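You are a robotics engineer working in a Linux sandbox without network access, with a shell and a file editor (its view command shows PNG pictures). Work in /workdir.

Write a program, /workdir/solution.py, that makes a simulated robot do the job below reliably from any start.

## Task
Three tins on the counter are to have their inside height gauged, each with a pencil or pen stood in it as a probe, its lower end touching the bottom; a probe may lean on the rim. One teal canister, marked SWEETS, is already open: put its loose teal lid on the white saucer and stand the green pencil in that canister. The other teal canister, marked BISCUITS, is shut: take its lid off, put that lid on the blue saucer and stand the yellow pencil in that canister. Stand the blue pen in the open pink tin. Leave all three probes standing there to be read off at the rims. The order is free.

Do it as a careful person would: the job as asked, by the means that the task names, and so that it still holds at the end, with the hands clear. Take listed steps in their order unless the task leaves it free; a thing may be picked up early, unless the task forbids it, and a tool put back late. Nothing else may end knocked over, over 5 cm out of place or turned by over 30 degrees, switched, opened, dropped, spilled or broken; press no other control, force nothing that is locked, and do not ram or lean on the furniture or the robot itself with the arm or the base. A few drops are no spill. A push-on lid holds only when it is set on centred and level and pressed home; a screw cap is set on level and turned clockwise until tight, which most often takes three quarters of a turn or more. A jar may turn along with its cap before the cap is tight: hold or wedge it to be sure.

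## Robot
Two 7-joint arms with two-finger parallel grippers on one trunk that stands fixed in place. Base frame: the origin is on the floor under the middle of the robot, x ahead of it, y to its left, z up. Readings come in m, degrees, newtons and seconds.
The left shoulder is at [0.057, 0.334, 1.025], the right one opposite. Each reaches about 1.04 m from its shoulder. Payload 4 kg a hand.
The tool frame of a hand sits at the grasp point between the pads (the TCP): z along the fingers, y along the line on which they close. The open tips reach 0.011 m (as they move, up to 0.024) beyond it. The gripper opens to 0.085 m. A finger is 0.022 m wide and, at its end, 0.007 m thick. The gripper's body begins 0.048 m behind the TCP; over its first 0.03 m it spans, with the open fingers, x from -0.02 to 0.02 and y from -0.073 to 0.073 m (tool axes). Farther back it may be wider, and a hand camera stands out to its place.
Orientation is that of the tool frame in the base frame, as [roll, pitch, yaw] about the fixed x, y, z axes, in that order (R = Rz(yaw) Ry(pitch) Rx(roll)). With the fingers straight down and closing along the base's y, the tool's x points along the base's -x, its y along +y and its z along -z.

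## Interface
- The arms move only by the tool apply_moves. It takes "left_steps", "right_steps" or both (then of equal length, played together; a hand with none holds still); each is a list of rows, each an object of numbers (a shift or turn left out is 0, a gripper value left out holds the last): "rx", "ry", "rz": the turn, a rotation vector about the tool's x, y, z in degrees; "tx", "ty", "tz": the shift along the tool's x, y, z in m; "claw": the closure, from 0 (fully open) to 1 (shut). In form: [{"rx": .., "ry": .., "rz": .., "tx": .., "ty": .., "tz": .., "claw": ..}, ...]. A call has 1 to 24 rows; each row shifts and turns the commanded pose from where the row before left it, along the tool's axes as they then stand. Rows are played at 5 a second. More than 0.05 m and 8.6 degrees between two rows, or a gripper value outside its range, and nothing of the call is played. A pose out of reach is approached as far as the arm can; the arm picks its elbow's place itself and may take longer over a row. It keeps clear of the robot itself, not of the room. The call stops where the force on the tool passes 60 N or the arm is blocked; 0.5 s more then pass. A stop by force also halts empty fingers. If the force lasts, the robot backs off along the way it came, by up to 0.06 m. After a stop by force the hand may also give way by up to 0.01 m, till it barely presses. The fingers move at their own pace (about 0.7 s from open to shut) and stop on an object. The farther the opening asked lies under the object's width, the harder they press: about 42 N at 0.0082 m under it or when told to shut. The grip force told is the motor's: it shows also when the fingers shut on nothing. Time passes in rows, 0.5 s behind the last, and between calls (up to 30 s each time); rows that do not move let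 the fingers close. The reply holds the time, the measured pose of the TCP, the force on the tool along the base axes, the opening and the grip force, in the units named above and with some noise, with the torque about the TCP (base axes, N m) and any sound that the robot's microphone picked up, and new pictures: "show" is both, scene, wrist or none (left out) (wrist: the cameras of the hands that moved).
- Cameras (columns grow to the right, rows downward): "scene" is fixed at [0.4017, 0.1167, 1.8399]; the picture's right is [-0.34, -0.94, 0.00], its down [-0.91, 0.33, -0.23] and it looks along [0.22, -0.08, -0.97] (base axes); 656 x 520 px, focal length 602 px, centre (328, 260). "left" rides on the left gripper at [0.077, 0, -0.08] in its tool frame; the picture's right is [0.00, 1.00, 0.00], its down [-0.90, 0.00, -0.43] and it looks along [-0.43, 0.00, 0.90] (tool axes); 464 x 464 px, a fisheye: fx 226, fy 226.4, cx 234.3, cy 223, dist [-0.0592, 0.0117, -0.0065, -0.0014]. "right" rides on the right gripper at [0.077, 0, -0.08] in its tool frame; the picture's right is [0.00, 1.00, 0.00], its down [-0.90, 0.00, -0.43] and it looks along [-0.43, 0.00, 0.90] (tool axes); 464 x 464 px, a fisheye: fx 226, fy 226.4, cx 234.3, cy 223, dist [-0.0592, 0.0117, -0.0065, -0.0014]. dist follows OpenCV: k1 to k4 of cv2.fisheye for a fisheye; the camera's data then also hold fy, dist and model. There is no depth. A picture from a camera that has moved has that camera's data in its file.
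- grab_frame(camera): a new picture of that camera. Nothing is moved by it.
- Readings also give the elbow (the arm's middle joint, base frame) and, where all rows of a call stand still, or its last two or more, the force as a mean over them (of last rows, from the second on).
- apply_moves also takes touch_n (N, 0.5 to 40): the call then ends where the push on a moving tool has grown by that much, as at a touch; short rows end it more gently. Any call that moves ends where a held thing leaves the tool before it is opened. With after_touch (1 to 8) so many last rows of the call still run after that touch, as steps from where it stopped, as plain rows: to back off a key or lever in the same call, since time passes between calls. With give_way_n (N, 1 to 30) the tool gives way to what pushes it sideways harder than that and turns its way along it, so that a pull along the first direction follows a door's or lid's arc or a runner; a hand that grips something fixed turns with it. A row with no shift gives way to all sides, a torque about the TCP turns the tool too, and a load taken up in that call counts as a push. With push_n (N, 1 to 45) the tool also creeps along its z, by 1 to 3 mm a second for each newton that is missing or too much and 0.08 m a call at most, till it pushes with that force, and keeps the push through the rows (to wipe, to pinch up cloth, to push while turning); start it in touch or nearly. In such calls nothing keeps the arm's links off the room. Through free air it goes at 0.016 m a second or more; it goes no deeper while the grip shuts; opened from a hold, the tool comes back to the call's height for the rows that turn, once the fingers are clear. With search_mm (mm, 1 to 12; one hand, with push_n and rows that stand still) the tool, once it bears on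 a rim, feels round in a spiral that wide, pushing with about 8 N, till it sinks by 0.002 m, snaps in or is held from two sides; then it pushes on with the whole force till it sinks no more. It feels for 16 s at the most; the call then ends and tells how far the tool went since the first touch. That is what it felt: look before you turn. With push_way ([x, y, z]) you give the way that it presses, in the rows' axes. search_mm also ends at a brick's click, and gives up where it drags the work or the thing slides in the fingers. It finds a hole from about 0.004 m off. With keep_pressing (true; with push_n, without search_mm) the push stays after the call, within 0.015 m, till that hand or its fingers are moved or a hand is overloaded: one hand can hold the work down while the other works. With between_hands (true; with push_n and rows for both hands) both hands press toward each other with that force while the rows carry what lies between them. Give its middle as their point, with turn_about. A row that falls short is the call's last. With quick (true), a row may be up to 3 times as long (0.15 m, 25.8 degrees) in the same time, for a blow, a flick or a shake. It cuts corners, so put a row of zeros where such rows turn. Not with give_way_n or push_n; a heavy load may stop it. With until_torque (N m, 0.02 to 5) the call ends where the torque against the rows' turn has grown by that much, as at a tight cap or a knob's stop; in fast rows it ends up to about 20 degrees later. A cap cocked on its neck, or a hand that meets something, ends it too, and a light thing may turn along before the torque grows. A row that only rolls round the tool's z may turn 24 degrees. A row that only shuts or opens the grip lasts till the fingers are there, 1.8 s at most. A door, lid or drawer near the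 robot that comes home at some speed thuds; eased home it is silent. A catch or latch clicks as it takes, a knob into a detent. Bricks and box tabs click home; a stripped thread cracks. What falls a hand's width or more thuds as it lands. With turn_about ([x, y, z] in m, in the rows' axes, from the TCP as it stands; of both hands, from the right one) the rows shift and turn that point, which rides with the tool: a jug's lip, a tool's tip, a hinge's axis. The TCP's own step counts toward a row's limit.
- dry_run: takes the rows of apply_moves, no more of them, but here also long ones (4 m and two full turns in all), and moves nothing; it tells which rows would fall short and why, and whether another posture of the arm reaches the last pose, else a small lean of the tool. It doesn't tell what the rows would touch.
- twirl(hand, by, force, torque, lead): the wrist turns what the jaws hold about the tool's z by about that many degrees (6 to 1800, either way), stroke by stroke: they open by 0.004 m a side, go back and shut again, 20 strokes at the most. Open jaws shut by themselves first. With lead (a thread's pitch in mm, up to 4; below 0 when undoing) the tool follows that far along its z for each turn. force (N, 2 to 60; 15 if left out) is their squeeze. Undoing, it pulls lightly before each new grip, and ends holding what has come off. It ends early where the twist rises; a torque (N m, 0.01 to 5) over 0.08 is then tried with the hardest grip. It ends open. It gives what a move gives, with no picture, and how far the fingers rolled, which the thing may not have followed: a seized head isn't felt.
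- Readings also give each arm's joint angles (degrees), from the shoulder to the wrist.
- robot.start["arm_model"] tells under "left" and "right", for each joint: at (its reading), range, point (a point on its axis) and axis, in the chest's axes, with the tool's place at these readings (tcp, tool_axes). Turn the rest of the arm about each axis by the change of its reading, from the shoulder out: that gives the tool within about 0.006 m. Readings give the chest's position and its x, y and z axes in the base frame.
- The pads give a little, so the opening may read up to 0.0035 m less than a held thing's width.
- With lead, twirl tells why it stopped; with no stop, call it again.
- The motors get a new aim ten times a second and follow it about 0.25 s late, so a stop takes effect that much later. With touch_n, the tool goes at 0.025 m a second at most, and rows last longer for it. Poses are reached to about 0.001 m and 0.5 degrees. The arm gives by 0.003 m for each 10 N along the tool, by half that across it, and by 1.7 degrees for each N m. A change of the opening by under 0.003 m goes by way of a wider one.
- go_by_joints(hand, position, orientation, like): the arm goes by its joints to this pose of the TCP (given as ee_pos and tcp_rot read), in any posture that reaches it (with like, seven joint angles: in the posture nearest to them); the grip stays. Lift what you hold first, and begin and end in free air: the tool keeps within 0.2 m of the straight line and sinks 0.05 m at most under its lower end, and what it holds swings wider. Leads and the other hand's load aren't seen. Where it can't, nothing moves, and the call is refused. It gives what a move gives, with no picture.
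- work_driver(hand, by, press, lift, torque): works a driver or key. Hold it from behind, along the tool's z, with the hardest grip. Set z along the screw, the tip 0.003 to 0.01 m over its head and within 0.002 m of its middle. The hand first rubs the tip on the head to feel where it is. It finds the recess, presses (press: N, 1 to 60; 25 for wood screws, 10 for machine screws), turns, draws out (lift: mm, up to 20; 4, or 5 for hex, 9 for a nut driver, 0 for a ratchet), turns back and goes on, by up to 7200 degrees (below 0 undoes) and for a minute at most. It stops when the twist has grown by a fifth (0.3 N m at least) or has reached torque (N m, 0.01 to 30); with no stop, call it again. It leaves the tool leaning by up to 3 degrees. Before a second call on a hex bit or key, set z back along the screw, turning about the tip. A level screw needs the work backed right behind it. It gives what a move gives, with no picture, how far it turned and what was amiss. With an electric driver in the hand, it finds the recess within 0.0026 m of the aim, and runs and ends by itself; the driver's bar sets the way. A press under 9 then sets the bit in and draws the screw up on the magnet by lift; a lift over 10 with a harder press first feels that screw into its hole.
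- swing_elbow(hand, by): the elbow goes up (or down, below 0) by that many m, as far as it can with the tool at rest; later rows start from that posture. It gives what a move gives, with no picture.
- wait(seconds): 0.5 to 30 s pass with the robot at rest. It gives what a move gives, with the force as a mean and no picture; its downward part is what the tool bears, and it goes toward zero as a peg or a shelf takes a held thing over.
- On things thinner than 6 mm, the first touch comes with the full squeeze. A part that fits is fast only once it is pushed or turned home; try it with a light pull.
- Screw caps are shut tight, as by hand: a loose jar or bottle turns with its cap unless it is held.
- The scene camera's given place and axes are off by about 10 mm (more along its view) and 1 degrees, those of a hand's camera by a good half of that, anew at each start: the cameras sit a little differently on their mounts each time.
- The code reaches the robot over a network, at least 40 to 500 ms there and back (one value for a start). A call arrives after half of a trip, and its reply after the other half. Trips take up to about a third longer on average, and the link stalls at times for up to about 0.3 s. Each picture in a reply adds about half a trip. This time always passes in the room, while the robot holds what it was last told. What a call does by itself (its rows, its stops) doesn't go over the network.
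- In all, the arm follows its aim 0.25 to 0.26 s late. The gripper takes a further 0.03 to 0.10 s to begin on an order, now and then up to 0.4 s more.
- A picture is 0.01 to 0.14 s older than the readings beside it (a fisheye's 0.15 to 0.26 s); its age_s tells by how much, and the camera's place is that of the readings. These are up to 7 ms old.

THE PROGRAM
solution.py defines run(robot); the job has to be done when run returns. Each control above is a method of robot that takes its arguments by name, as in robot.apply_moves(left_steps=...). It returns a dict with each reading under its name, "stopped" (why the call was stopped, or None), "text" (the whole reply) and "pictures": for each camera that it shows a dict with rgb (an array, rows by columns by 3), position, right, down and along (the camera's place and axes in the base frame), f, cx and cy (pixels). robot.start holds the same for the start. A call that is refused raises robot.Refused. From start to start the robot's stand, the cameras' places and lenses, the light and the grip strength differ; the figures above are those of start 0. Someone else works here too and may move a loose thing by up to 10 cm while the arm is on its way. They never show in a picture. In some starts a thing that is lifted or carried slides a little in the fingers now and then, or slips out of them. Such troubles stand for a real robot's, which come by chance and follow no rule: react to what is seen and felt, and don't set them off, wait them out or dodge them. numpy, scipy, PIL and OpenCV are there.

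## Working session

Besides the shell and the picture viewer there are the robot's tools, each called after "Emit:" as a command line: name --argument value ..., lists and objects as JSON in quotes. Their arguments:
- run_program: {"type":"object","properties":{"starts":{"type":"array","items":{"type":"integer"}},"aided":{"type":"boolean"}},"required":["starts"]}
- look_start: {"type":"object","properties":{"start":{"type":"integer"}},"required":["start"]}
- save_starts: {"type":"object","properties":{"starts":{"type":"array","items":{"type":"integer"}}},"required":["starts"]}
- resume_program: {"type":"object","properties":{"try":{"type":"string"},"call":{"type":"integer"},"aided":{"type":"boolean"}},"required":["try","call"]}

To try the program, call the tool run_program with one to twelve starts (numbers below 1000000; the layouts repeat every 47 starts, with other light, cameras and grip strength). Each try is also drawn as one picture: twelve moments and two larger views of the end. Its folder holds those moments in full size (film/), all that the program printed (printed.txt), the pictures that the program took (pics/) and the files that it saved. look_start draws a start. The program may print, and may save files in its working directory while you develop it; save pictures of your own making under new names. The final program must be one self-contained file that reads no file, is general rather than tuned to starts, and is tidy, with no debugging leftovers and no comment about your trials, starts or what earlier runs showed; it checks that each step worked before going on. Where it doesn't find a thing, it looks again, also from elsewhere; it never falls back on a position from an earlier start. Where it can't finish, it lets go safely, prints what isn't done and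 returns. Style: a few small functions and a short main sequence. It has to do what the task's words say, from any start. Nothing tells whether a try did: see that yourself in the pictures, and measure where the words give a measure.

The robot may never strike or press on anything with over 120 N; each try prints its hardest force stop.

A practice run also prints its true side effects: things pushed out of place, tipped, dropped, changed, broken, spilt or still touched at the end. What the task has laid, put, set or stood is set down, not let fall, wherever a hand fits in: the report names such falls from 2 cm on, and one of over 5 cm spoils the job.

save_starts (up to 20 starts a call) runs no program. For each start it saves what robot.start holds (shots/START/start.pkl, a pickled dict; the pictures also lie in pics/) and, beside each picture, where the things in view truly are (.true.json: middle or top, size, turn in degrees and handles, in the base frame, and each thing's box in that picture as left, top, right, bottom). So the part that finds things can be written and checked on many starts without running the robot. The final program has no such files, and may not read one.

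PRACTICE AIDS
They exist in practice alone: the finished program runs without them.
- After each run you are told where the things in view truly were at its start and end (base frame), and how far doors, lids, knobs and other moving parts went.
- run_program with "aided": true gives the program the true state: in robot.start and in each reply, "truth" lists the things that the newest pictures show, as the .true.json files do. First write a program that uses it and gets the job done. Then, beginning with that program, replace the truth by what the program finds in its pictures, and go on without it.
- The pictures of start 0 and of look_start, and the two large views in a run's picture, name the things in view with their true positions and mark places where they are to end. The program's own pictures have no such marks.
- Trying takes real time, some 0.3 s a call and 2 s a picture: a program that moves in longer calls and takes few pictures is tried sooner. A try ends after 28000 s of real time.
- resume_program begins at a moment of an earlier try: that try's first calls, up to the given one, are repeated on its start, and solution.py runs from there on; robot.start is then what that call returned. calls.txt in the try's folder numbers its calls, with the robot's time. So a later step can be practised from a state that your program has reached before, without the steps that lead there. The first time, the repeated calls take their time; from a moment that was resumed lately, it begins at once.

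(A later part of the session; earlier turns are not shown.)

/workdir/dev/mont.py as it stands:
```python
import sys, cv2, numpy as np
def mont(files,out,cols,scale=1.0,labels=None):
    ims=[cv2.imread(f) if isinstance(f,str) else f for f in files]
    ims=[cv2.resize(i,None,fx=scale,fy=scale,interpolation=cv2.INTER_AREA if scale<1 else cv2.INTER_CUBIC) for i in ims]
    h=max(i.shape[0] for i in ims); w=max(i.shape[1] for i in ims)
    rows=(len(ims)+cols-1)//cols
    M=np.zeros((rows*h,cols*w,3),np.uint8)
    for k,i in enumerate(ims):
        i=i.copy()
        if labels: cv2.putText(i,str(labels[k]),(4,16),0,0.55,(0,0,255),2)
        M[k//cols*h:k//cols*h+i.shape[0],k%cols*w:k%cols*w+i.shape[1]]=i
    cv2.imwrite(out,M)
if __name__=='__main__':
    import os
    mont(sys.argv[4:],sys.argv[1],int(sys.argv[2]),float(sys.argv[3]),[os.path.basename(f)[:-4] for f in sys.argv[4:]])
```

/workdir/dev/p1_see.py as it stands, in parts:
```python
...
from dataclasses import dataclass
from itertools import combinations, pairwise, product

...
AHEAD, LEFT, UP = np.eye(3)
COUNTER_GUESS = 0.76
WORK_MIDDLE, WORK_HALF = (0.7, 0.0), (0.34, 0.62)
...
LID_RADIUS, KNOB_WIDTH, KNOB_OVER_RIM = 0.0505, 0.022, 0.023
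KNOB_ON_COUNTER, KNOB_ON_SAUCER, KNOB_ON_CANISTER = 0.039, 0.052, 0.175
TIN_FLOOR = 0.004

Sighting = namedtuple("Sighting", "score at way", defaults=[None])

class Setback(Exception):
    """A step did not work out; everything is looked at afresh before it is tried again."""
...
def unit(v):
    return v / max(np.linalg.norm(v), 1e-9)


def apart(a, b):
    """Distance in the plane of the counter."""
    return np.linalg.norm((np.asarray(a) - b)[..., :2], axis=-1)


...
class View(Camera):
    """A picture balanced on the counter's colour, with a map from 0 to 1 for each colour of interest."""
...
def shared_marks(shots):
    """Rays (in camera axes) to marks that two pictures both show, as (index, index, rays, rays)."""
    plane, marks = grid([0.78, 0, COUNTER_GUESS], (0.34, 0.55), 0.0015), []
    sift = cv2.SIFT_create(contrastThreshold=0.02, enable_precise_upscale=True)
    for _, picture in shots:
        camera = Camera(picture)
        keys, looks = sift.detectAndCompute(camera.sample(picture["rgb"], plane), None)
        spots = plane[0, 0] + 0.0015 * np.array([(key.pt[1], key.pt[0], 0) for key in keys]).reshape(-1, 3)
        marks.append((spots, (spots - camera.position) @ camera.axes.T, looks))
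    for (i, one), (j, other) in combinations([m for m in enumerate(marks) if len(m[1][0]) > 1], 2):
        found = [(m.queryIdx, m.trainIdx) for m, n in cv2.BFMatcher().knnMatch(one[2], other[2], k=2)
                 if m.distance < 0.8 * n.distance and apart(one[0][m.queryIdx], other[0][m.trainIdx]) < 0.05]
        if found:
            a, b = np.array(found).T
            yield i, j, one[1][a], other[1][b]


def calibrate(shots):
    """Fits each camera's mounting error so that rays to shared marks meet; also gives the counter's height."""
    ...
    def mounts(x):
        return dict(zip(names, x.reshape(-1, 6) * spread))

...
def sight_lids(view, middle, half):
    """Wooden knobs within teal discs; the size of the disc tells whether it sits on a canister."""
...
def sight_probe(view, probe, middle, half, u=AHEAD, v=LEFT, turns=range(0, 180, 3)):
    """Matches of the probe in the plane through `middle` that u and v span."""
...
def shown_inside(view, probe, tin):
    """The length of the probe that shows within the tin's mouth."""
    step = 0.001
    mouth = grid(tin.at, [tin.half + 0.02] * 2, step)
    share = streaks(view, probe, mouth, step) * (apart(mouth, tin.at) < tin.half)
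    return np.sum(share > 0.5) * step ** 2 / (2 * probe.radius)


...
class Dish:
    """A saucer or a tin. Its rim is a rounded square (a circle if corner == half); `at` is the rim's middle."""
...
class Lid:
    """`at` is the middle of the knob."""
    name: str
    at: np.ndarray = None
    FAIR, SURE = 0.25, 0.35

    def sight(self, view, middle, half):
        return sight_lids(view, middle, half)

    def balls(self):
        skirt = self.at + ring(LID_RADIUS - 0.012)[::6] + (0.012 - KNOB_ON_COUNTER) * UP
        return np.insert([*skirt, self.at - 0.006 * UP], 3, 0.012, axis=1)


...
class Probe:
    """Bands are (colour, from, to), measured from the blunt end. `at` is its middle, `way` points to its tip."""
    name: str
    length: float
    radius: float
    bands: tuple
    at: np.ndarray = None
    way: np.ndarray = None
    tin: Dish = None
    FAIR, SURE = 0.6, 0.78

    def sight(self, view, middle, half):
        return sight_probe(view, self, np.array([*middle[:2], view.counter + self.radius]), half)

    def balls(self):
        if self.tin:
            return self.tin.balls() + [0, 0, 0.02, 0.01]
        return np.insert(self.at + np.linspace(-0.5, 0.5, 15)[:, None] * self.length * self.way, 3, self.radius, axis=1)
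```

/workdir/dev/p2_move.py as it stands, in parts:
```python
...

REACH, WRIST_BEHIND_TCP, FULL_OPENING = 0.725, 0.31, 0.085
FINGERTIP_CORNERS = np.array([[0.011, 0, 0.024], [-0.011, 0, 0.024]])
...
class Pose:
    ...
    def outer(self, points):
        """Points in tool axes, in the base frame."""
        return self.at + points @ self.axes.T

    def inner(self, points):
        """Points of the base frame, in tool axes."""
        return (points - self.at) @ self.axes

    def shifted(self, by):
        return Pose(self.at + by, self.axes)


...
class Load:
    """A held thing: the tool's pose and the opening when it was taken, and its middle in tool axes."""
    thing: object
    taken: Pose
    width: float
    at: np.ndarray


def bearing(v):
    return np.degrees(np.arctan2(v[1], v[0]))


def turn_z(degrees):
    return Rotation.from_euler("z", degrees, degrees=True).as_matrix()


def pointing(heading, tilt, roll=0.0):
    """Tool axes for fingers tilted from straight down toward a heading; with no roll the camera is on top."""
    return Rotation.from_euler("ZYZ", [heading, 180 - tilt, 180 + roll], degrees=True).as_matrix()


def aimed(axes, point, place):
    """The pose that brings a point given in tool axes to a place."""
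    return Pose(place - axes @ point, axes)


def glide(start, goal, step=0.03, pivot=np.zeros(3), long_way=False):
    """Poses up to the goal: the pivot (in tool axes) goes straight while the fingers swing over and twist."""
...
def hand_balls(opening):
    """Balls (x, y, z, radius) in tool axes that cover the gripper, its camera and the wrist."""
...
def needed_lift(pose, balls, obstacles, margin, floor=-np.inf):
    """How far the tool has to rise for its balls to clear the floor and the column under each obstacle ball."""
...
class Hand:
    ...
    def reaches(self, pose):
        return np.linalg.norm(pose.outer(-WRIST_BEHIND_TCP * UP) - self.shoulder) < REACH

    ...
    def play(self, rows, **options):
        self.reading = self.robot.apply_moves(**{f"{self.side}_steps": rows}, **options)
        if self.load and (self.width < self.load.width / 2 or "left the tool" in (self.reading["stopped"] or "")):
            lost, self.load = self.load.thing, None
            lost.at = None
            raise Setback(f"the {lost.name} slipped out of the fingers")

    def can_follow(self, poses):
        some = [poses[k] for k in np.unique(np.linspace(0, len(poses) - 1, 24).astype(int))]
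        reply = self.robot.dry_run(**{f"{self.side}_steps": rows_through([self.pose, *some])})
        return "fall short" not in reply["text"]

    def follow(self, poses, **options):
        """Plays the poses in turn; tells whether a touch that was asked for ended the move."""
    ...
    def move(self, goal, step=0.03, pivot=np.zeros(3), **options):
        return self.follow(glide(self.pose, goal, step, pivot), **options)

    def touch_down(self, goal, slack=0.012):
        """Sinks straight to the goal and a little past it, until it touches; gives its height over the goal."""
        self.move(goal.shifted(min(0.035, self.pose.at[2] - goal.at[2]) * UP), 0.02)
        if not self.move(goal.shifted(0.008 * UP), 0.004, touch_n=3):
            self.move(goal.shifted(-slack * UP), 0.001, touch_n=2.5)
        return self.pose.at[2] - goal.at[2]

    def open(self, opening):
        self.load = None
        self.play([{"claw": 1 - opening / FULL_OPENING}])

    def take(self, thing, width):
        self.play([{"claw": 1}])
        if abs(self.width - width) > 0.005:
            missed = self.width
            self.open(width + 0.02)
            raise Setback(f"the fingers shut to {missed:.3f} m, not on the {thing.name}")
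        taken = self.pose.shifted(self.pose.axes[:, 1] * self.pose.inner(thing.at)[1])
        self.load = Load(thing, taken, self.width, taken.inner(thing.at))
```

```bash
cd /workdir/dev; python3 - <<'E'
s=open('p1_see.py').read()
s=s.replace('from itertools import combinations, pairwise, product','from itertools import chain, combinations, pairwise, product')
s=s.replace('Sighting = namedtuple("Sighting", "score at way", defaults=[None])','Sighting = namedtuple("Sighting", "score at way tin", defaults=[None, None])')
s=s.replace('''    """`at` is the middle of the knob."""
    name: str
    at: np.ndarray = None
    FAIR, SURE = 0.25, 0.35

    def sight(self, view, middle, half):
        return sight_lids(view, middle, half)
''','''    """`at` is the middle of the knob. Until it is first seen, only its height tells it from its twin."""
    name: str
    first_height: float
    at: np.ndarray = None
    width = KNOB_WIDTH
    FAIR, SURE = 0.25, 0.35

    def sight(self, view, middle, half):
        return [s for s in sight_lids(view, middle, half)
                if not self.first_height or abs(s.at[2] - view.counter - self.first_height) < 0.03]
''')
s=s.replace('''    FAIR, SURE = 0.6, 0.78
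''','''    FAIR, SURE = 0.6, 0.78

    @property
    def width(self):
        return 2 * self.radius
''')
open('p1_see.py','w').write(s)
s=open('p2_move.py').read()
s=s.replace('''and its middle in tool axes."""
    thing: object
    taken: Pose
    width: float
    at: np.ndarray
''','''and how it lies in tool axes."""
    thing: object
    taken: Pose
    width: float
    at: np.ndarray
    way: np.ndarray
''')
s=s[:s.index('    def take(self')]+'''    def take(self, thing):
        self.play([{"claw": 1}])
        if abs(self.width - thing.width) > 0.004:
            self.open(thing.width + FINGER_ROOM)
            raise Setback(f"the fingers missed the {thing.name}")
        taken = self.pose.shifted(self.pose.axes[:, 1] * self.pose.inner(thing.at)[1])
        way = unit(getattr(thing, "way", -UP) @ taken.axes * (1, 0, 1))
        self.load = Load(thing, taken, self.width, taken.inner(thing.at), way)
'''
s=s.replace('REACH, WRIST_BEHIND_TCP, FULL_OPENING = 0.725, 0.31, 0.085','REACH, WRIST_BEHIND_TCP = 0.725, 0.31\nFULL_OPENING, FINGER_ROOM = 0.085, 0.022')
s=s.replace('def touch_down(self, goal, slack=0.012):','def touch_down(self, goal, slack):')
open('p2_move.py','w').write(s)
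E
cat > p3_job.py <<'E'


# ---------------------------------------------------------------- the counter as a whole

# Where the left hand looks from, as (place, heading, tilt, roll); the right hand mirrors it.
LOOKOUTS = [((0.64, 0.12, 1.05), -15, 20, 10), ((0.50, 0.00, 1.05), -35, 35, 0), ((0.60, 0.20, 1.05), -30, 50, -30),
            ((0.62, 0.34, 1.05), 0, 25, 0), ((0.60, 0.10, 1.05), -20, 20, 100), ((0.58, 0.14, 1.06), 0, 0, 170)]
PARKED = (0.42, 0.40, 1.10), 0, 30, 0
TRAVEL_HEIGHT, CARRY_HEIGHT = 0.2, 0.025


def station(hand, place, heading, tilt, roll):
    return Pose(np.multiply(place, (1, hand.outward, 1)), pointing(heading * hand.outward, tilt, roll * hand.outward))


class Bench:
    """The two hands, and the things on the counter as the pictures last showed them."""

    def __init__(self, robot, things, shut_tin):
        self.robot, self.hands = robot, [Hand(robot, "left"), Hand(robot, "right")]
        self.things, self.shut_tin = things, shut_tin
        self.counter, self.mounts, self.clear_spots = COUNTER_GUESS, {}, []

    def placed(self, kind=object):
        held = [hand.load.thing for hand in self.hands if hand.load]
        return [thing for thing in self.things if isinstance(thing, kind) and thing.at is not None and thing not in held]

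    def is_shut(self, thing):
        return thing is self.shut_tin and (thing.at is None or any(apart(lid.at, thing.at) < 0.04 for lid in self.placed(Lid)))

    def obstacles(self, but=None):
        return np.vstack([np.empty((0, 4))] + [thing.balls() for thing in self.placed() if thing is not but])

    def route(self, hand, goal, long_way):
        """Poses that rise straight, cross over all that is in the way and sink as near to the goal as is safe."""
        path = [hand.pose, *glide(hand.pose, goal, pivot=hand.load.at if hand.load else np.zeros(3), long_way=long_way)]
        balls, obstacles = hand.balls(), self.obstacles()
        height = CARRY_HEIGHT if hand.load or apart(hand.pose.at, goal.at) < 0.06 else TRAVEL_HEIGHT
        lifts = maximum_filter1d([needed_lift(pose, balls, obstacles, 0.012, self.counter + height) for pose in path], 3)
        end = goal.shifted(needed_lift(goal, balls, obstacles, 0.012, self.counter + CARRY_HEIGHT) * UP)
        path = [hand.pose, *(pose.shifted(lift * UP) for pose, lift in zip(path, lifts)), end]
        return [pose for a, b in pairwise(path) for pose in glide(a, b, 0.045)]

    def travel(self, hand, *goals):
        """Takes the shortest route that the arm can follow to one of the goals."""
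        for route in sorted((self.route(hand, *choice) for choice in product(goals, (False, True))), key=len):
            if hand.can_follow(route):
                return hand.follow(route)
        raise Setback(f"the {hand.side} arm has no way to its goal")

    def park(self):
        for hand in self.hands:
            if np.linalg.norm(hand.pose.at - station(hand, *PARKED).at) > 0.01:
                self.travel(hand, station(hand, *PARKED))
            if hand.width < FULL_OPENING - 0.005:
                hand.open(FULL_OPENING)

    def tour(self):
        """Brings the cameras to one view of the counter after the other, and yields each one's name."""
        for hand in self.hands:
            for lookout in LOOKOUTS:
                self.travel(hand, station(hand, *lookout))
                yield hand.side
            self.park()
        yield "scene"

    def picture(self, camera):
        return self.robot.grab_frame(camera=camera)["pictures"][camera]

    def view(self, camera):
        return View(self.picture(camera), self.mounts[camera], self.counter)

    def sighting(self, view, thing, everywhere=False):
        """The best sighting that is not another thing's; away from the last known place it has to be a sure one."""
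        rivals = [other.at for other in self.placed(type(thing)) if other is not thing]
        if isinstance(thing, Probe):
            rivals = []
            for tin in self.placed(Dish):
                if tin.is_tin and not self.is_shut(tin) and shown_inside(view, thing, tin) > 0.008:
                    return Sighting(1.0, tin.at, -UP, tin)
        area = (WORK_MIDDLE, WORK_HALF) if everywhere else (thing.at, (0.12, 0.12))
        return max((s for s in thing.sight(view, *area) if all(apart(s.at, at) > 0.06 for at in rivals)
                    and s.score > (thing.FAIR if not everywhere and apart(s.at, thing.at) < 0.015 else thing.SURE)),
                   key=lambda s: s.score, default=None)

    def note(self, thing, sighting):
        thing.at = sighting.at
        if isinstance(thing, Probe):
            thing.way, thing.tin = sighting.way, sighting.tin
        elif isinstance(thing, Lid):
            thing.first_height = None
            if thing.at[2] > self.counter + 0.1:
                self.shut_tin.at = thing.at + (self.shut_tin.height - KNOB_ON_CANISTER) * UP
            elif any(apart(dish.at, thing.at) < dish.half for dish in self.placed(Dish)):
                thing.at = thing.at + sighting.way / sighting.way[2] * (KNOB_ON_SAUCER - KNOB_ON_COUNTER)

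    def look(self, view):
        """Updates the things that the view shows near their last places, and gives them."""
        seen = set()
        for thing in self.placed():
            if not self.is_shut(thing) and (sighting := self.sighting(view, thing)):
                self.note(thing, sighting)
                seen.add(thing)
        return seen

    def find(self, views):
        """Goes through views until each thing was seen near its last place, or elsewhere by two views that agree."""
        missing = {thing: [] for thing in self.things}
        for view in views:
            seen = self.look(view)
            for thing, earlier in list(missing.items()):
                if thing in seen or self.is_shut(thing):
                    del missing[thing]
                elif sighting := self.sighting(view, thing, everywhere=True):
                    if any(np.linalg.norm(sighting.at - at) < 0.02 for at in earlier):
                        self.note(thing, sighting)
                        del missing[thing]
                    earlier.append(sighting.at)
            if not missing:
                break
        return set(missing)

    def get_bearings(self):
        """Calibrates the cameras on a tour and finds the things in its pictures."""
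        self.park()
        shots = [(camera, self.picture(camera)) for camera in self.tour()]
        self.mounts, self.counter = calibrate(shots)
        self.find(View(picture, self.mounts[camera], self.counter) for camera, picture in reversed(shots))
        self.clear_spots = [thing.at for thing in self.placed((Probe, Lid)) if thing.at[2] < self.counter + 0.05]

    def survey(self):
        """Looks from above with the hands out of the way, then from elsewhere; gives the things not found."""
        self.park()
        missing = self.find(map(self.view, chain(["scene"], self.tour())))
        self.park()
        return missing


# ---------------------------------------------------------------- taking and setting down

TURNS = 0, 20, -20, 40, -40, 60, -60
KNOB_IN_HAND = np.array([0, 0, 0.014])
HOVERS = (0, 0, 0.07), (-0.03, 0.05, 0.11), (-0.03, -0.05, 0.11)


def first_free(bench, hand, poses, opening, but):
    """The first of the poses that is in reach and has room for the hand."""
    balls, obstacles = hand_balls(opening), bench.obstacles(but)
    return next((pose for pose in poses if needed_lift(pose, balls, obstacles, 0.004) == 0
                 and hand.reaches(pose) and hand.reaches(pose.shifted(max(bench.counter + 0.23 - pose.at[2], 0.06) * UP))), None)


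def grips(hand, thing):
    """Poses to take the thing in, the best first: a lid by its knob, a probe by its blunt end, else anywhere."""
    if isinstance(thing, Lid):
        for tilt, turn in product((30, 45, 15), TURNS):
            yield aimed(pointing(hand.heading(thing.at) + turn, tilt), KNOB_IN_HAND, thing.at)
        return
    at_end = [(0.009 - thing.length / 2, tilt, 180) for tilt in (15, 22, 8)]
    elsewhere = product(sorted(np.linspace(-0.4, 0.4, 9) * thing.length, key=abs), (0, 15, -15, 30, -30), (0, 180))
    for along, tilt, roll in chain(at_end, elsewhere):
        axes = pointing(bearing(thing.way), tilt, roll)
        corner = min(FINGERTIP_CORNERS, key=lambda c: axes[2] @ c)
        yield aimed(axes, corner, thing.at + along * thing.way - thing.radius * UP)


def best_grip(bench, hand, thing):
    return first_free(bench, hand, grips(hand, thing), thing.width + FINGER_ROOM, thing)


def fit_to_stand(probe, at, way):
    """Whether a probe that lies so in tool axes sticks out far enough, and slantwise, to reach a tin's bottom."""
    return way[0] < -0.7 and way[2] > 0.05 and (at - FINGERTIP_CORNERS[0]) @ way > probe.length / 2 - 0.022


def choose_hand(bench, thing, dish):
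    def drawbacks(hand):
        grip = best_grip(bench, hand, thing)
        unfit = grip is None or isinstance(thing, Probe) and not fit_to_stand(thing, grip.inner(thing.at), thing.way @ grip.axes)
        return grip is None, unfit, apart(hand.shoulder, dish.at)
    return min(bench.hands, key=drawbacks)


def approach(bench, hand, thing):
    """Hovers over the thing until a fresh picture agrees with the aim; gives the grip."""
    hovers, agreed = list(HOVERS), False
    for _ in range(6):
        grip = best_grip(bench, hand, thing)
        if grip is None or not hovers:
            break
        if agreed:
            return grip
        aim = thing.at
        bench.travel(hand, grip.shifted(hovers[0]))
        if thing in bench.look(bench.view(hand.side)):
            agreed = apart(aim, thing.at) < 0.015
        else:
            hovers.pop(0)
    raise Setback(f"the {hand.side} hand finds no grip on the {thing.name}")


def pick_up(bench, hand, thing):
    grip = approach(bench, hand, thing)
    hand.open(thing.width + FINGER_ROOM)
    bench.travel(hand, grip)
    if hand.touch_down(grip, 0.008 if isinstance(thing, Probe) else 0) > 0.007:
        raise Setback(f"the fingers met something over the {thing.name}")
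    if hand.reading["stopped"]:
        hand.move(hand.pose.shifted(0.001 * UP))
    hand.take(thing)
    hand.move(hand.pose.shifted(0.02 * UP), 0.006)


def release(hand, opening):
    thing, at, way = hand.load.thing, hand.pose.outer(hand.load.at), hand.pose.axes @ hand.load.way
    hand.open(opening)
    thing.at = at
    if isinstance(thing, Probe):
        thing.way = way


def put_aside(bench, hand):
    """Sets the load down on the roomiest of the spots known to be counter, a probe pointing ahead."""
    load, thing = hand.load, hand.load.thing
    is_probe = isinstance(thing, Probe)
    turn = turn_z(-bearing(thing.way) if is_probe else 0)
    height, obstacles = bench.counter + (thing.radius if is_probe else KNOB_ON_COUNTER), bench.obstacles()

    def room(spot):
        balls = spot + (thing.balls()[:, :3] - thing.at) @ turn.T
        return min(np.min(apart(balls[:, None], obstacles[:, :3]) - obstacles[:, 3]), 0.06) - 0.05 * apart(spot, thing.at)

    spots = [np.array([x + 0.01, y + aside, height]) for x, y, _ in bench.clear_spots for aside in (0, 0.04, -0.04)]
    goal = aimed(turn @ load.taken.axes, load.at, max(spots, key=room))
    bench.travel(hand, goal)
    hand.touch_down(goal, 0.012)
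    release(hand, thing.width + FINGER_ROOM)


def watch(bench, hand, dish):
    """The free hand looks from the side at the dish and the load; a probe may have slid in the fingers."""
    watcher, load = next(other for other in bench.hands if other is not hand), hand.load
    for turn, height in (75, 0.26), (55, 0.32), (90, 0.32):
        heading = bearing(hand.pose.axes[:, 2]) + hand.outward * turn
        place = np.array([*dish.at[:2], bench.counter + height]) - turn_z(heading) @ AHEAD * 0.25
        bench.travel(watcher, Pose(place, pointing(heading, 15 + np.degrees(np.arctan2(0.29, height + 0.1 - dish.height)))))
        view, pose = bench.view(watcher.side), hand.pose
        if dish not in bench.look(view):
            continue
        if isinstance(load.thing, Lid):
            return
        found = sight_probe(view, load.thing, pose.outer(load.at), (0.03, 0.05), -pose.axes[:, 0], pose.axes[:, 2], range(-15, 60, 3))
        found = [s for s in found if s.score > load.thing.FAIR and s.way[2] < 0]
        if found:
            best = max(found, key=lambda s: s.score)
            load.at, load.way = pose.inner(best.at), best.way @ pose.axes
            return
    raise Setback(f"the {load.thing.name} is not seen over the {dish.name}")


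def line_up(bench, hand, dish, goals):
    """Brings the load over the dish until the free hand's picture agrees with the aim; gives the goal."""
    agreed = False
    for _ in range(5):
        goal = first_free(bench, hand, goals(bench, hand, dish), hand.width, dish)
        if goal is None:
            break
        bench.travel(hand, goal)
        if agreed:
            return goal
        aim = dish.at
        watch(bench, hand, dish)
        agreed = apart(aim, dish.at) < 0.015
    raise Setback(f"the {hand.side} hand cannot bring the {hand.load.thing.name} to the {dish.name}")


# ---------------------------------------------------------------- the steps

TRIES = 6


def seats(bench, hand, saucer):
    """Poses that rest the held lid, level, in the middle of the saucer."""
    load = hand.load
    for turn in TURNS:
        axes = turn_z(hand.heading(saucer.at) + turn - bearing(load.taken.axes[:, 2])) @ load.taken.axes
        yield aimed(axes, load.at, saucer.at + (KNOB_ON_SAUCER - saucer.height) * UP)


def put_lid(bench, hand, saucer):
    seat = line_up(bench, hand, saucer, seats)
    if abs(hand.touch_down(seat, 0.014)) > 0.012:
        raise Setback(f"the lid did not come to rest on the {saucer.name}")
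    release(hand, KNOB_WIDTH + FINGER_ROOM)
    hand.move(hand.pose.shifted(0.04 * UP), 0.01)


def stances(bench, hand, tin):
    """Poses that put the held probe's tip on the middle of the tin's bottom, leaning almost to the rim."""
    load, probe, depth = hand.load, hand.load.thing, tin.height - TIN_FLOOR
    if fit_to_stand(probe, load.at, load.way):
        lean = np.arctan2(tin.half - probe.radius - 0.006, depth)
        for turn in TURNS:
            axes = pointing(hand.heading(tin.at) + turn, 90 - np.degrees(lean + np.arcsin(load.way[2])))
            yield aimed(axes, load.at + load.way * probe.length / 2, tin.at - depth * UP)


def stand_probe(bench, hand, tin):
    load, probe = hand.load, hand.load.thing
    stance = next(stances(bench, hand, tin), None)
    if stance is None:
        raise Setback(f"the {probe.name} has to be laid straight and taken by its end")
    bench.travel(hand, *(aimed(stance.axes, load.at, probe.at + aside * LEFT) for aside in (0, 0.03, -0.03)))
    bench.look(bench.view(hand.side))
    stance = line_up(bench, hand, tin, stances)
    if abs(hand.touch_down(stance, 0.018)) > 0.015:
        raise Setback(f"the {probe.name} did not come to the bottom of the {tin.name}")
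    release(hand, probe.width + 0.01)
    probe.tin = tin
    hand.move(hand.pose.shifted(0.02 * UP - 0.03 * hand.pose.axes[:, 2]), 0.01)


def is_done(bench, thing, dish):
    return thing.tin is dish if isinstance(thing, Probe) else apart(thing.at, dish.at) < 0.02


def attempt(bench, place, thing, dish):
    """One try at a step; whatever is still held after a setback is set down."""
    hand = choose_hand(bench, thing, dish)
    try:
        pick_up(bench, hand, thing)
        place(bench, hand, dish)
    except Setback as why:
        print(f"Trying again: {why}.")
        if hand.load:
            put_aside(bench, hand)


def pencil(colour):
    return Probe(f"{colour} pencil", 0.172, 0.004, ((colour, 0.023, 0.159), ("pink", 0.0, 0.009)))


def run(robot):
    white, blue = (Dish(f"{colour} saucer", colour, 0.0745, 0.0745, 0.019) for colour in ("white", "blue"))
    sweets, biscuits = (Dish(f"{mark} canister", "teal", 0.047, 0.047, 0.15) for mark in ("SWEETS", "BISCUITS"))
    tin = Dish("pink tin", "pink", 0.0355, 0.012, 0.113)
    pen = Probe("blue pen", 0.142, 0.005, (("blue", 0.008, 0.091), ("dark", 0.091, 0.124)))
    steps = [(put_lid, Lid("SWEETS lid", KNOB_ON_COUNTER), white), (put_lid, Lid("BISCUITS lid", KNOB_ON_CANISTER), blue),
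             (stand_probe, pen, tin), (stand_probe, pencil("green"), sweets), (stand_probe, pencil("yellow"), biscuits)]
    bench = Bench(robot, [dish for *_, dish in steps] + [thing for _, thing, _ in steps], biscuits)
    bench.get_bearings()
    tries = Counter()
    while True:
        missing = bench.survey()
        undone = [step for step in steps if missing.intersection(step) or not is_done(bench, *step[1:])]
        possible = [step for step in undone if tries[step] < TRIES and not missing.intersection(step) and not bench.is_shut(step[2])]
        if not possible:
            break
        tries[possible[0]] += 1
        try:
            attempt(bench, *possible[0])
        except Setback as why:
            print(f"Trying again: {why}.")
    for _, thing, dish in undone:
        print(f"Not done: the {thing.name} to the {dish.name}.")
E
cat > p4_dev.py <<'E'


# ---- dev wrapper (not in the final program)
import pickle, time, traceback, copy
_LOG = []; _T = {'truth': None, 't': 0, 'cam': None, 'n': 0}
class _R:
    def __init__(s, r): s._r = r; s.start = r.start; s.Refused = r.Refused
    def __getattr__(s, k):
        f = getattr(s._r, k)
        def g(**kw):
            out = f(**kw); _T['n'] += 1; _T['t'] = out.get('t', _T['t'])
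            if k == 'grab_frame': _T['truth'] = out.get('truth'); _T['cam'] = kw['camera']
            e = {a: b for a, b in out.items() if a not in ('pictures', 'text', 'truth')}
            if k == 'dry_run' or 'sound' in out.get('text', '') or 'heard' in out.get('text', ''): e['text'] = out['text']
            if k == 'grab_frame': e['truth'] = out.get('truth')
            _LOG.append(('call', _T['n'], k, {a: (len(b) if 'steps' in a else b) for a, b in kw.items()}, e))
            return out
        return g
_look = Bench.look
def _look2(s, view):
    before = copy.deepcopy(s.things); held = [h.load.thing.name for h in s.hands if h.load]
    seen = _look(s, view)
    _LOG.append(('look', _T['n'], _T['cam'], [vars(t) | {'tin': getattr(getattr(t, 'tin', None), 'name', None)} for t in before],
                 {t.name: (t.at, getattr(t, 'way', None), getattr(getattr(t, 'tin', None), 'name', None)) for t in seen}, held, s.mounts, s.counter, _T['truth']))
    for t, b in zip(s.things, before):
        if t in seen and b.at is not None and apart(t.at, b.at) > 0.015: print(f"  [{_T['n']}] {_T['cam']}: {t.name} jumped {np.round((t.at - b.at) * 1000)[:2]}")
    if _T['cam'] == 'scene' and s.clear_spots:
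        m = [t.name for t in s.things if t not in seen and not s.is_shut(t)]
        if m: print(f"  [{_T['n']}] scene misses {m}")
    return seen
Bench.look = _look2
_attempt = attempt
def attempt(bench, place, thing, dish):
    print(f"[{_T['n']}] t={_T['t']:.0f} {thing.name}"); _attempt(bench, place, thing, dish)
_td = Hand.touch_down
def _td2(s, goal, slack):
    h = _td(s, goal, slack); _LOG.append(('touch', _T['n'], h, s.load and s.load.thing.name, s.load and (s.load.at, s.load.way)))
    if abs(h) > 0.005: print(f"  [{_T['n']}] touch {h*1000:.1f} mm", s.load and s.load.thing.name)
    return h
Hand.touch_down = _td2
_watch = watch
def watch(bench, hand, dish):
    a, w = hand.load.at, hand.load.way; _watch(bench, hand, dish)
    d = np.degrees(np.arcsin(hand.load.way[2]) - np.arcsin(w[2]))
    _LOG.append(('held', _T['n'], hand.load.thing.name, hand.load.at - a, d))
    if abs(d) > 3 or np.linalg.norm(hand.load.at - a) > 0.008: print(f"  [{_T['n']}] in hand: {np.round((hand.load.at - a) * 1000)} {d:.1f} deg")
_run = run
def run(robot):
    try: _run(_R(robot))
    except Exception: print(f"[{_T['n']}]", traceback.format_exc()[-900:])
    finally: print(f"end [{_T['n']}] t={_T['t']:.0f} cpu={time.process_time():.0f}"); pickle.dump(_LOG, open('log.pkl', 'wb'))
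E
cat > build.py <<'E'
import sys,os
os.chdir(os.path.dirname(os.path.abspath(__file__)))
parts=['p1_see.py','p2_move.py','p3_job.py']
core=''.join(open(p).read() for p in parts)
open('core.py','w').write(core)
open('../solution.py','w').write(core+('' if 'final' in sys.argv else open('p4_dev.py').read()))
E
python3 build.py; python3 -c "import core"; python3 -m pyflakes core.py 2>/dev/null; wc -l core.py
```

```text
856 core.py
```

Emit:
run_program --starts '[4]' --aided true

```text
start 4: the program ran to its end; ended at 401 s after 259 calls; force stops 0; side effects: pens pencil5 on the floor; picture: runs/012_start4/film.png
truly, at the start (base frame, m): canister middle [0.74, 0.19, 0.835], turned -90.0 degrees; pencil middle [0.57, 0.11, 0.764], turned 0.0 degrees; pencil middle [0.57, -0.08, 0.764], turned 0.0 degrees; jar top [0.71, -0.13, 0.764], turned -90.0 degrees; pen middle [0.56, 0.02, 0.765], turned 0.0 degrees; tea top [0.75, 0.03, 0.764], turned -90.0 degrees; lid middle [0.57, -0.23, 0.782], turned -90.0 degrees; saucer top [0.66, -0.36, 0.766], turned -90.0 degrees; lid middle [0.74, 0.19, 0.918], turned -90.0 degrees; saucer top [0.65, 0.38, 0.766], turned -90.0 degrees; canister middle [0.71, -0.13, 0.835], turned -90.0 degrees; saucer middle [0.65, 0.38, 0.77], turned -90.0 degrees; saucer middle [0.66, -0.36, 0.77], turned -90.0 degrees; tea tin middle [0.75, 0.03, 0.816], turned -90.0 degrees
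truly, at the end (base frame, m): canister middle [0.739, 0.19, 0.835], turned -90.0 degrees; pencil middle [0.761, 0.184, 0.847], turned 169.0 degrees; jar top [0.739, 0.19, 0.764], turned -90.0 degrees; jar top [0.71, -0.13, 0.764], turned -90.0 degrees; pen middle [0.767, 0.02, 0.832], turned 148.0 degrees; tea top [0.75, 0.03, 0.764], turned -90.0 degrees; lid middle [0.663, -0.361, 0.794], turned -104.0 degrees; saucer top [0.66, -0.36, 0.766], turned -90.0 degrees; lid middle [0.65, 0.379, 0.794], turned -74.0 degrees; saucer top [0.65, 0.38, 0.766], turned -90.0 degrees; saucer middle [0.65, 0.38, 0.77], turned -90.0 degrees; saucer middle [0.66, -0.36, 0.77], turned -90.0 degrees
truly, parts that move: sealer timer dial turns from 0 (shut) to 180 (open) degrees: 0 at the start, 0 to 0 on the way, 0 at the end; sealer arm turns from -24 (shut) to 0 (open) degrees: -24 at the start, -24 to -24 on the way, -24 at the end; kitchen scale tare button slides from 0 (shut) to 2 (open) mm: -0 at the start, -0 to -0 on the way, -0 at the end; left stock cupboard door turns from 0 (shut) to 108 (open) degrees: 0 at the start, 0 to 0 on the way, 0 at the end
[50] t=62 SWEETS lid
[79] t=120 BISCUITS lid
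[108] t=164 blue pen
[149] t=224 green pencil
  [174] left: yellow pencil jumped [ 141. -238.]
Trying again: the right hand cannot bring the green pencil to the SWEETS canister.
Trying again: the right arm has no way to its goal.
  [182] scene misses ['green pencil', 'yellow pencil']
  [223] scene misses ['green pencil']
[223] t=339 yellow pencil
  [257] scene misses ['green pencil', 'yellow pencil']
[259] Traceback (most recent call last):
  File "solution.py", line 905, in run
    try: _run(_R(robot))
         ~~~~^^^^^^^^^^^
  File "solution.py", line 845, in run
    missing = bench.survey()
  File "solution.py", line 625, in survey
    missing = self.find(map(self.view, chain(["scene"], self.tour())))
  File "solution.py", line 600, in find
    for view in views:
                ^^^^^
  File "solution.py", line 553, in tour
    self.travel(hand, station(hand, *lookout))
    ~~~~~~~~~~~^^^^^^^^^^^^^^^^^^^^^^^^^^^^^^^
  File "solution.py", line 540, in travel
    raise Setback(f"the {hand.side} arm has no way to its goal")
<run_path>.Setback: the left arm has no way to its goal

end [259] t=398 cpu=50
```

View /workdir/runs/012_start4/film.png

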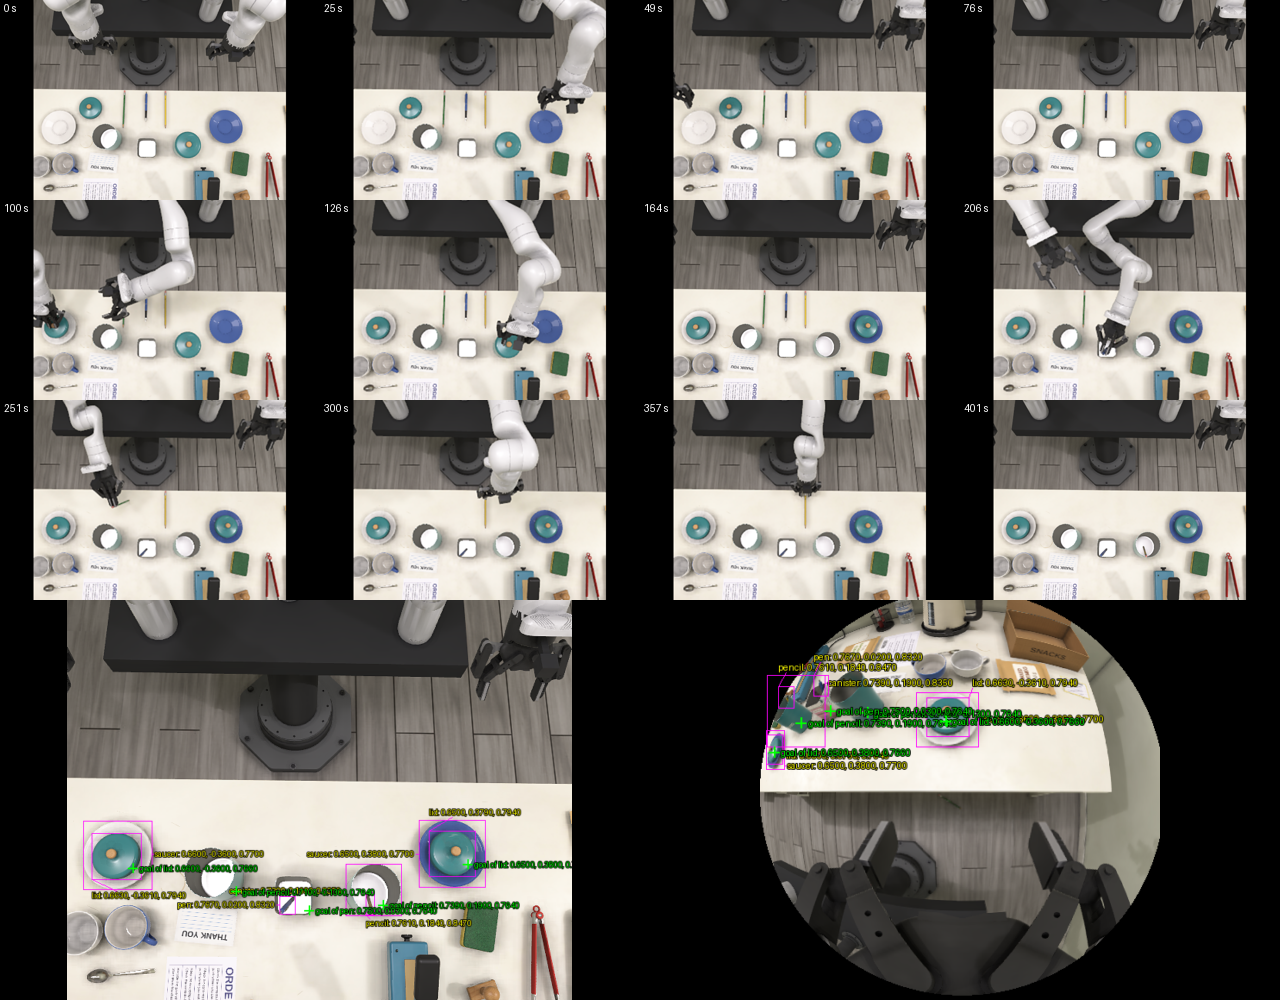

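```bash
cd /workdir/dev
cat > lg.py <<'E'
import pickle,sys,glob,numpy as np
np.set_printoptions(suppress=True,precision=3,linewidth=200)
def load(run): return pickle.load(open(glob.glob(f'/workdir/runs/{run}/log.pkl')[0],'rb'))
if __name__=='__main__':
  L=load(sys.argv[1]); a,b=int(sys.argv[2]),int(sys.argv[3])
  for e in L:
    if not a<=e[1]<=b: continue
    if e[0]=='call':
        _,n,k,kw,r=e
        side='left' if 'left_steps' in kw else 'right'
        if k=='apply_moves': print(n,side[0],list(kw.values()),'t',r['t'],np.array(r[side+'_ee_pos']),np.round(r[side+'_tcp_rot']).astype(int),'w',r[side+'_width'],'F',r[side+'_force'],'J',np.round(r[side+'_joint angles']).astype(int),(r['stopped'] or '')[:50],[l for l in r.get('text','').split('\n') if 'sound' in l or 'heard' in l] or '')
        elif k=='dry_run':
            if 'every' not in r['text']: print(n,'dry',r['text'][r['text'].find('('):][:170])
        else: print(n,k,kw,[(t['name'],t['centre'],t['yaw'],t['tilt']) for t in r.get('truth') or [] if t['name'] in('pen','pencil','lid')] if len(sys.argv)>4 else '')
    elif e[0]=='look': print('   seen',{k.split()[0][:3]+k.split()[1][:1]:np.round(v[0],3).tolist() if not v[2] else 'in' for k,v in e[4].items()})
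    else: print('  ',e)
E
ls ../runs/012_start4; python3 lg.py 012_start4 155 182 t
```

```text
calls.txt
film
film.png
log.pkl
pics
printed.txt
solution.py
155 r [1] t 234.5 [ 0.498 -0.079  0.858] [ 180   15 -180] w 0.03 F [-0.1, -0.2, 1.1] J [  14   35  -31  104 -137  -40  -71]  
157 r [5] t 236.2 [ 0.501 -0.079  0.81 ] [ 180   15 -180] w 0.03 F [0.0, 1.2, -0.3] J [  17   40  -26  106 -131  -34  -77]  
158 r [1] t 237.1 [ 0.499 -0.079  0.811] [-180   15 -180] w 0.03 F [-0.7, 0.1, 1.0] J [  18   40  -26  106 -131  -34  -77]  
159 r [5, 3] t 238.7 [ 0.499 -0.077  0.794] [-180   15 -180] w 0.03 F [0.4, -0.4, 0.3] J [  19   42  -24  106 -129  -32  -79]  
160 r [16, 2.5] t 241.7 [ 0.498 -0.078  0.786] [ 180   15 -180] w 0.03 F [-0.1, 0.3, -0.1] J [  20   42  -23  107 -128  -30  -81] stopped in row 12 (right hand): the force on the t 
   ('touch', 160, np.float64(-0.0009292293272898933), None, None)
161 r [1] t 242.5 [ 0.5   -0.077  0.787] [180  15 180] w 0.03 F [0.1, -0.6, 0.2] J [  20   42  -23  107 -128  -30  -80]  
162 r [1] t 243.7 [ 0.5   -0.077  0.787] [180  15 180] w 0.0075 F [0.9, 0.3, 0.0] J [  20   42  -23  107 -128  -30  -80]  
163 r [4] t 245.1 [ 0.499 -0.078  0.807] [180  15 180] w 0.0075 F [-0.1, 0.5, 0.5] J [  18   40  -25  106 -130  -33  -78]  
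164 dry (row 19: joint 5, 7 at its end (1 is at the shoulder); short by 0.008 m and 8.0 degrees; another posture of the arm reaches the last pose)
165 dry (row 20: joint 5, 7 at its end (1 is at the shoulder); short by 0.005 m and 4.0 degrees; another posture of the arm reaches the last pose)
167 r [24] t 251.1 [ 0.577 -0.101  0.94 ] [-151  -50  -19] w 0.0075 F [0.8, -0.3, -0.9] J [ 28  26  -1 130 -21 -32 -12]  
168 r [4] t 252.5 [ 0.568 -0.08   0.949] [180 -61  18] w 0.0075 F [-0.2, -0.5, -0.3] J [ 38  28   5 133 -20 -42   5]  
169 grab_frame {'camera': 'right'} [('pencil', [0.57, 0.11, 0.764], 0.0, 0), ('pencil', [0.572, -0.078, 0.875], -164.0, 76), ('pen', [0.767, 0.02, 0.832], 148.0, 73), ('lid', [0.663, -0.361, 0.794], -104.0, 1), ('lid', [0.65, 0.379, 0.794], -74.0, 0)]
   seen {'whis': [0.654, -0.357, 0.78], 'yelp': [0.571, 0.109, 0.764], 'SWEc': [0.71, -0.13, 0.911], 'SWEl': [0.662, -0.359, 0.813], 'pint': [0.751, 0.03, 0.874], 'blus': [0.65, 0.382, 0.78], 'blup': 'in', 'BISc': [0.741, 0.191, 0.911]}
171 r [10] t 255.9 [ 0.728 -0.125  1.084] [180 -61  17] w 0.0075 F [0.5, 0.3, 0.3] J [ 15  24  -2 100  -8  -5   9]  
173 l [15] t 259.6 [0.578 0.081 1.021] [-180  -69  -58] w 0.0852 F [1.0, -0.2, 0.2] J [-136  -50 -106  118 -115  102  128]  
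174 grab_frame {'camera': 'left'} [('pencil', [0.57, 0.11, 0.764], 0.0, 0), ('pencil', [0.734, -0.124, 1.011], -163.0, 76), ('pen', [0.767, 0.02, 0.832], 148.0, 73), ('lid', [0.663, -0.361, 0.794], -104.0, 1), ('lid', [0.65, 0.379, 0.794], -74.0, 0)]
   seen {'whis': [0.662, -0.358, 0.78], 'yelp': 'in', 'SWEc': [0.712, -0.129, 0.911], 'SWEl': [0.665, -0.359, 0.813], 'pint': [0.751, 0.03, 0.874], 'blup': 'in'}
   ('held', 174, 'green pencil', array([ 0.001, -0.   ,  0.004]), np.float64(0.39070428302353666))
175 dry (row 15: the arm would meet the other arm; short by 0.022 m and 2.0 degrees; no clear posture reaches the last pose from here; it does with the tool turned by [14.0, 0.0,
176 dry (row 23: the arm would meet the other arm; short by 0.018 m and 8.0 degrees; no clear posture reaches the last pose from here; it does with the tool turned by [14.0, 0.0,
178 l [15] t 264.2 [0.42  0.401 1.098] [180 -30   0] w 0.0852 F [-0.3, 0.1, -1.1] J [-125  -42  -48  114  -60   91   80]  
180 r [17] t 268.3 [ 0.419 -0.402  1.1  ] [-180  -30    0] w 0.0075 F [1.3, -0.2, 0.5] J [ -9 -13   8 115 -10  49  22]  
181 r [1] t 269.9 [ 0.42  -0.402  1.1  ] [-180  -30    0] w 0.085 F [0.1, -0.8, -0.6] J [ -9 -13   8 115 -10  49  22]  ['heard: thud, thud, thud']
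182 grab_frame {'camera': 'scene'} [('pencil', [0.57, 0.11, 0.764], 0.0, 0), ('pencil', [0.478, -0.316, 0.007], -122.0, 78), ('pen', [0.767, 0.02, 0.832], 148.0, 73), ('lid', [0.663, -0.361, 0.794], -104.0, 1), ('lid', [0.65, 0.379, 0.794], -74.0, 0)]
   seen {'whis': [0.661, -0.36, 0.78], 'SWEc': [0.712, -0.13, 0.911], 'SWEl': [0.664, -0.36, 0.813], 'pint': [0.751, 0.028, 0.874], 'blus': [0.652, 0.381, 0.78], 'blup': 'in', 'BISc': [0.74, 0.189, 0.911], 'BISl': [0.652, 0.379, 0.813]}
```

```bash
cd /workdir/dev; ls ../runs/012_start4/pics/*.png | xargs -n1 basename | tr '\n' ' '; echo; python3 - <<'E'
from lg import *
L=load('012_start4')
for side in('left','right'):
  print(side)
  for e in L:
    if e[0]=='call' and e[2]=='apply_moves' and side+'_steps' in e[3] and e[3][side+'_steps']>=9 and 'touch_n' not in e[3] and e[1]<182: r=e[4]; print(e[1],np.round(r[side+'_ee_pos'],2),np.round(r[side+'_joint angles']).astype(int),np.round(r[side+'_elbow'],2))
E
python3 lg.py 012_start4 257 260
```

```text
000_left.png 000_right.png 000_scene.png 013_left.png 017_left.png 020_left.png 024_left.png 027_left.png 031_left.png 037_right.png 041_right.png 044_right.png 048_right.png 051_right.png 055_right.png 059_scene.png 060_scene.png 063_right.png 079_left.png 095_scene.png 098_left.png 114_right.png 129_scene.png 133_left.png 151_left.png 157_right.png 160_right.png 175_scene.png 180_right.png 197_right.png 202_left.png 211_scene.png 214_left.png 217_left.png 221_left.png 224_left.png 227_left.png 230_left.png 236_right.png 239_right.png 243_right.png 246_right.png 249_right.png 252_right.png 256_scene.png 260_left.png 273_left.png 278_right.png 293_scene.png 
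left
3 [0.42 0.4  1.1 ] [-95 -24 -47 114 -43  65  59] [0.07 0.16 1.41]
10 [0.64 0.12 1.05] [-127  -46 -103   70  -54   78   39] [0.23 0.08 1.32]
13 [ 0.5  -0.    1.05] [-90 -33 -95 101 -60  52  49] [0.05 0.1  1.37]
16 [0.6  0.2  1.05] [-126  -26 -105  115  -89   54   69] [0.16 0.17 1.4 ]
22 [0.6  0.1  1.05] [-125  -34 -121   77  -37   66  124] [0.19 0.12 1.37]
25 [0.58 0.14 1.06] [-144  -39 -135   55  -27   95  169] [0.27 0.16 1.35]
28 [0.42 0.4  1.1 ] [-94 -24 -47 114 -43  65  59] [0.07 0.16 1.41]
65 [ 0.61 -0.12  1.02] [-135  -46 -132   81  -94   74  105] [0.26 0.1  1.31]
75 [0.42 0.4  1.1 ] [-94 -23 -47 114 -42  66  59] [0.06 0.16 1.41]
81 [0.74 0.19 1.02] [-139  -48 -110   71  -62   64   37] [0.29 0.11 1.3 ]
92 [0.65 0.38 0.84] [-150  -51 -119  106  -89   43   74] [0.34 0.15 1.29]
104 [0.42 0.4  1.1 ] [-97 -24 -49 114 -44  66  60] [0.08 0.15 1.41]
110 [0.5  0.02 0.98] [-105  -72  -64   85  -77  102 -163] [ 0.15 -0.06  1.15]
126 [0.57 0.04 0.92] [-106 -105  -57  126 -136   97   30] [ 0.16 -0.06  0.91]
130 [0.76 0.03 1.02] [-125  -93  -56   93 -142   84   46] [ 0.3  -0.02  1.  ]
145 [0.42 0.4  1.1 ] [-131  -47  -45  114  -62  100   84] [0.26 0.09 1.31]
173 [0.58 0.08 1.02] [-136  -50 -106  118 -115  102  128] [0.29 0.09 1.29]
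178 [0.42 0.4  1.1 ] [-125  -42  -48  114  -60   91   80] [0.21 0.09 1.34]
right
7 [ 0.42 -0.4   1.1 ] [-24 -12  -4 115 -14  50  26] [-0.03 -0.3   1.44]
30 [ 0.64 -0.12  1.05] [  6  31 -26  71  19  62  -7] [ 0.27 -0.31  1.39]
33 [ 0.5  -0.    1.05] [ 14  14 -29 102  20  32 -20] [ 0.16 -0.31  1.43]
36 [ 0.6  -0.2   1.05] [-42  21 -56 114 -14   8   9] [ 0.16 -0.43  1.42]
42 [ 0.6  -0.1   1.05] [ -6  34 -53  77  36  65  72] [ 0.28 -0.36  1.38]
45 [ 0.58 -0.14  1.06] [ -3  46 -62  54  39  98 127] [ 0.36 -0.35  1.32]
48 [ 0.42 -0.4   1.1 ] [-57 -14 -28 114 -26  54  40] [-0.   -0.24  1.43]
52 [ 0.56 -0.23  0.88] [  1  26 -13 119  46   8 -44] [ 0.24 -0.33  1.41]
77 [ 0.42 -0.4   1.1 ] [-75 -16 -39 114 -33  58  47] [ 0.02 -0.21  1.43]
94 [0.61 0.13 1.02] [ -7  55 -63  78   9  28  49] [ 0.4  -0.38  1.27]
107 [ 0.42 -0.4   1.1 ] [-74 -17 -38 114 -32  57  47] [ 0.02 -0.21  1.43]
132 [ 0.6  -0.16  1.02] [-55  53 -77 117 -67   0 126] [ 0.25 -0.61  1.28]
148 [ 0.42 -0.4   1.1 ] [ -90   45 -129  114 -125  -74  134] [ 0.04 -0.62  1.33]
152 [ 0.5  -0.08  0.99] [   8   27  -39   92 -149  -60  -57] [ 0.25 -0.31  1.4 ]
167 [ 0.58 -0.1   0.94] [ 28  26  -1 130 -21 -32 -12] [ 0.23 -0.25  1.4 ]
171 [ 0.73 -0.13  1.08] [ 15  24  -2 100  -8  -5   9] [ 0.22 -0.29  1.41]
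180 [ 0.42 -0.4   1.1 ] [ -9 -13   8 115 -10  49  22] [-0.03 -0.32  1.43]
257 grab_frame {'camera': 'scene'} 
   seen {'whis': [0.661, -0.36, 0.78], 'SWEc': [0.712, -0.13, 0.911], 'SWEl': [0.664, -0.36, 0.813], 'pint': [0.751, 0.028, 0.874], 'blus': [0.652, 0.381, 0.78], 'blup': 'in', 'BISc': [0.741, 0.189, 0.911], 'BISl': [0.652, 0.379, 0.813]}
258 dry (row 6: joint 1, 3, 5 at its end (1 is at the shoulder); short by 0.023 m and 2.0 degrees; another posture of the arm reaches the last pose)
259 dry (row 3: joint 1, 5, 7 at its end (1 is at the shoulder); short by 0.009 m and 8.0 degrees; another posture of the arm reaches the last pose)
```

```bash
cd /workdir/dev; P=../runs/012_start4/pics; python3 - <<'E'
import cv2,numpy as np
from mont import mont
P='../runs/012_start4/pics/'
sc=cv2.imread(P+'293_scene.png')[290:430,220:452]
mont([P+'079_left.png',P+'160_right.png',P+'202_left.png',P+'278_right.png',P+'180_right.png',cv2.resize(sc,None,fx=2,fy=2,interpolation=cv2.INTER_CUBIC)],'z.png',3,1.0)
E
```

```text
(no output)
```

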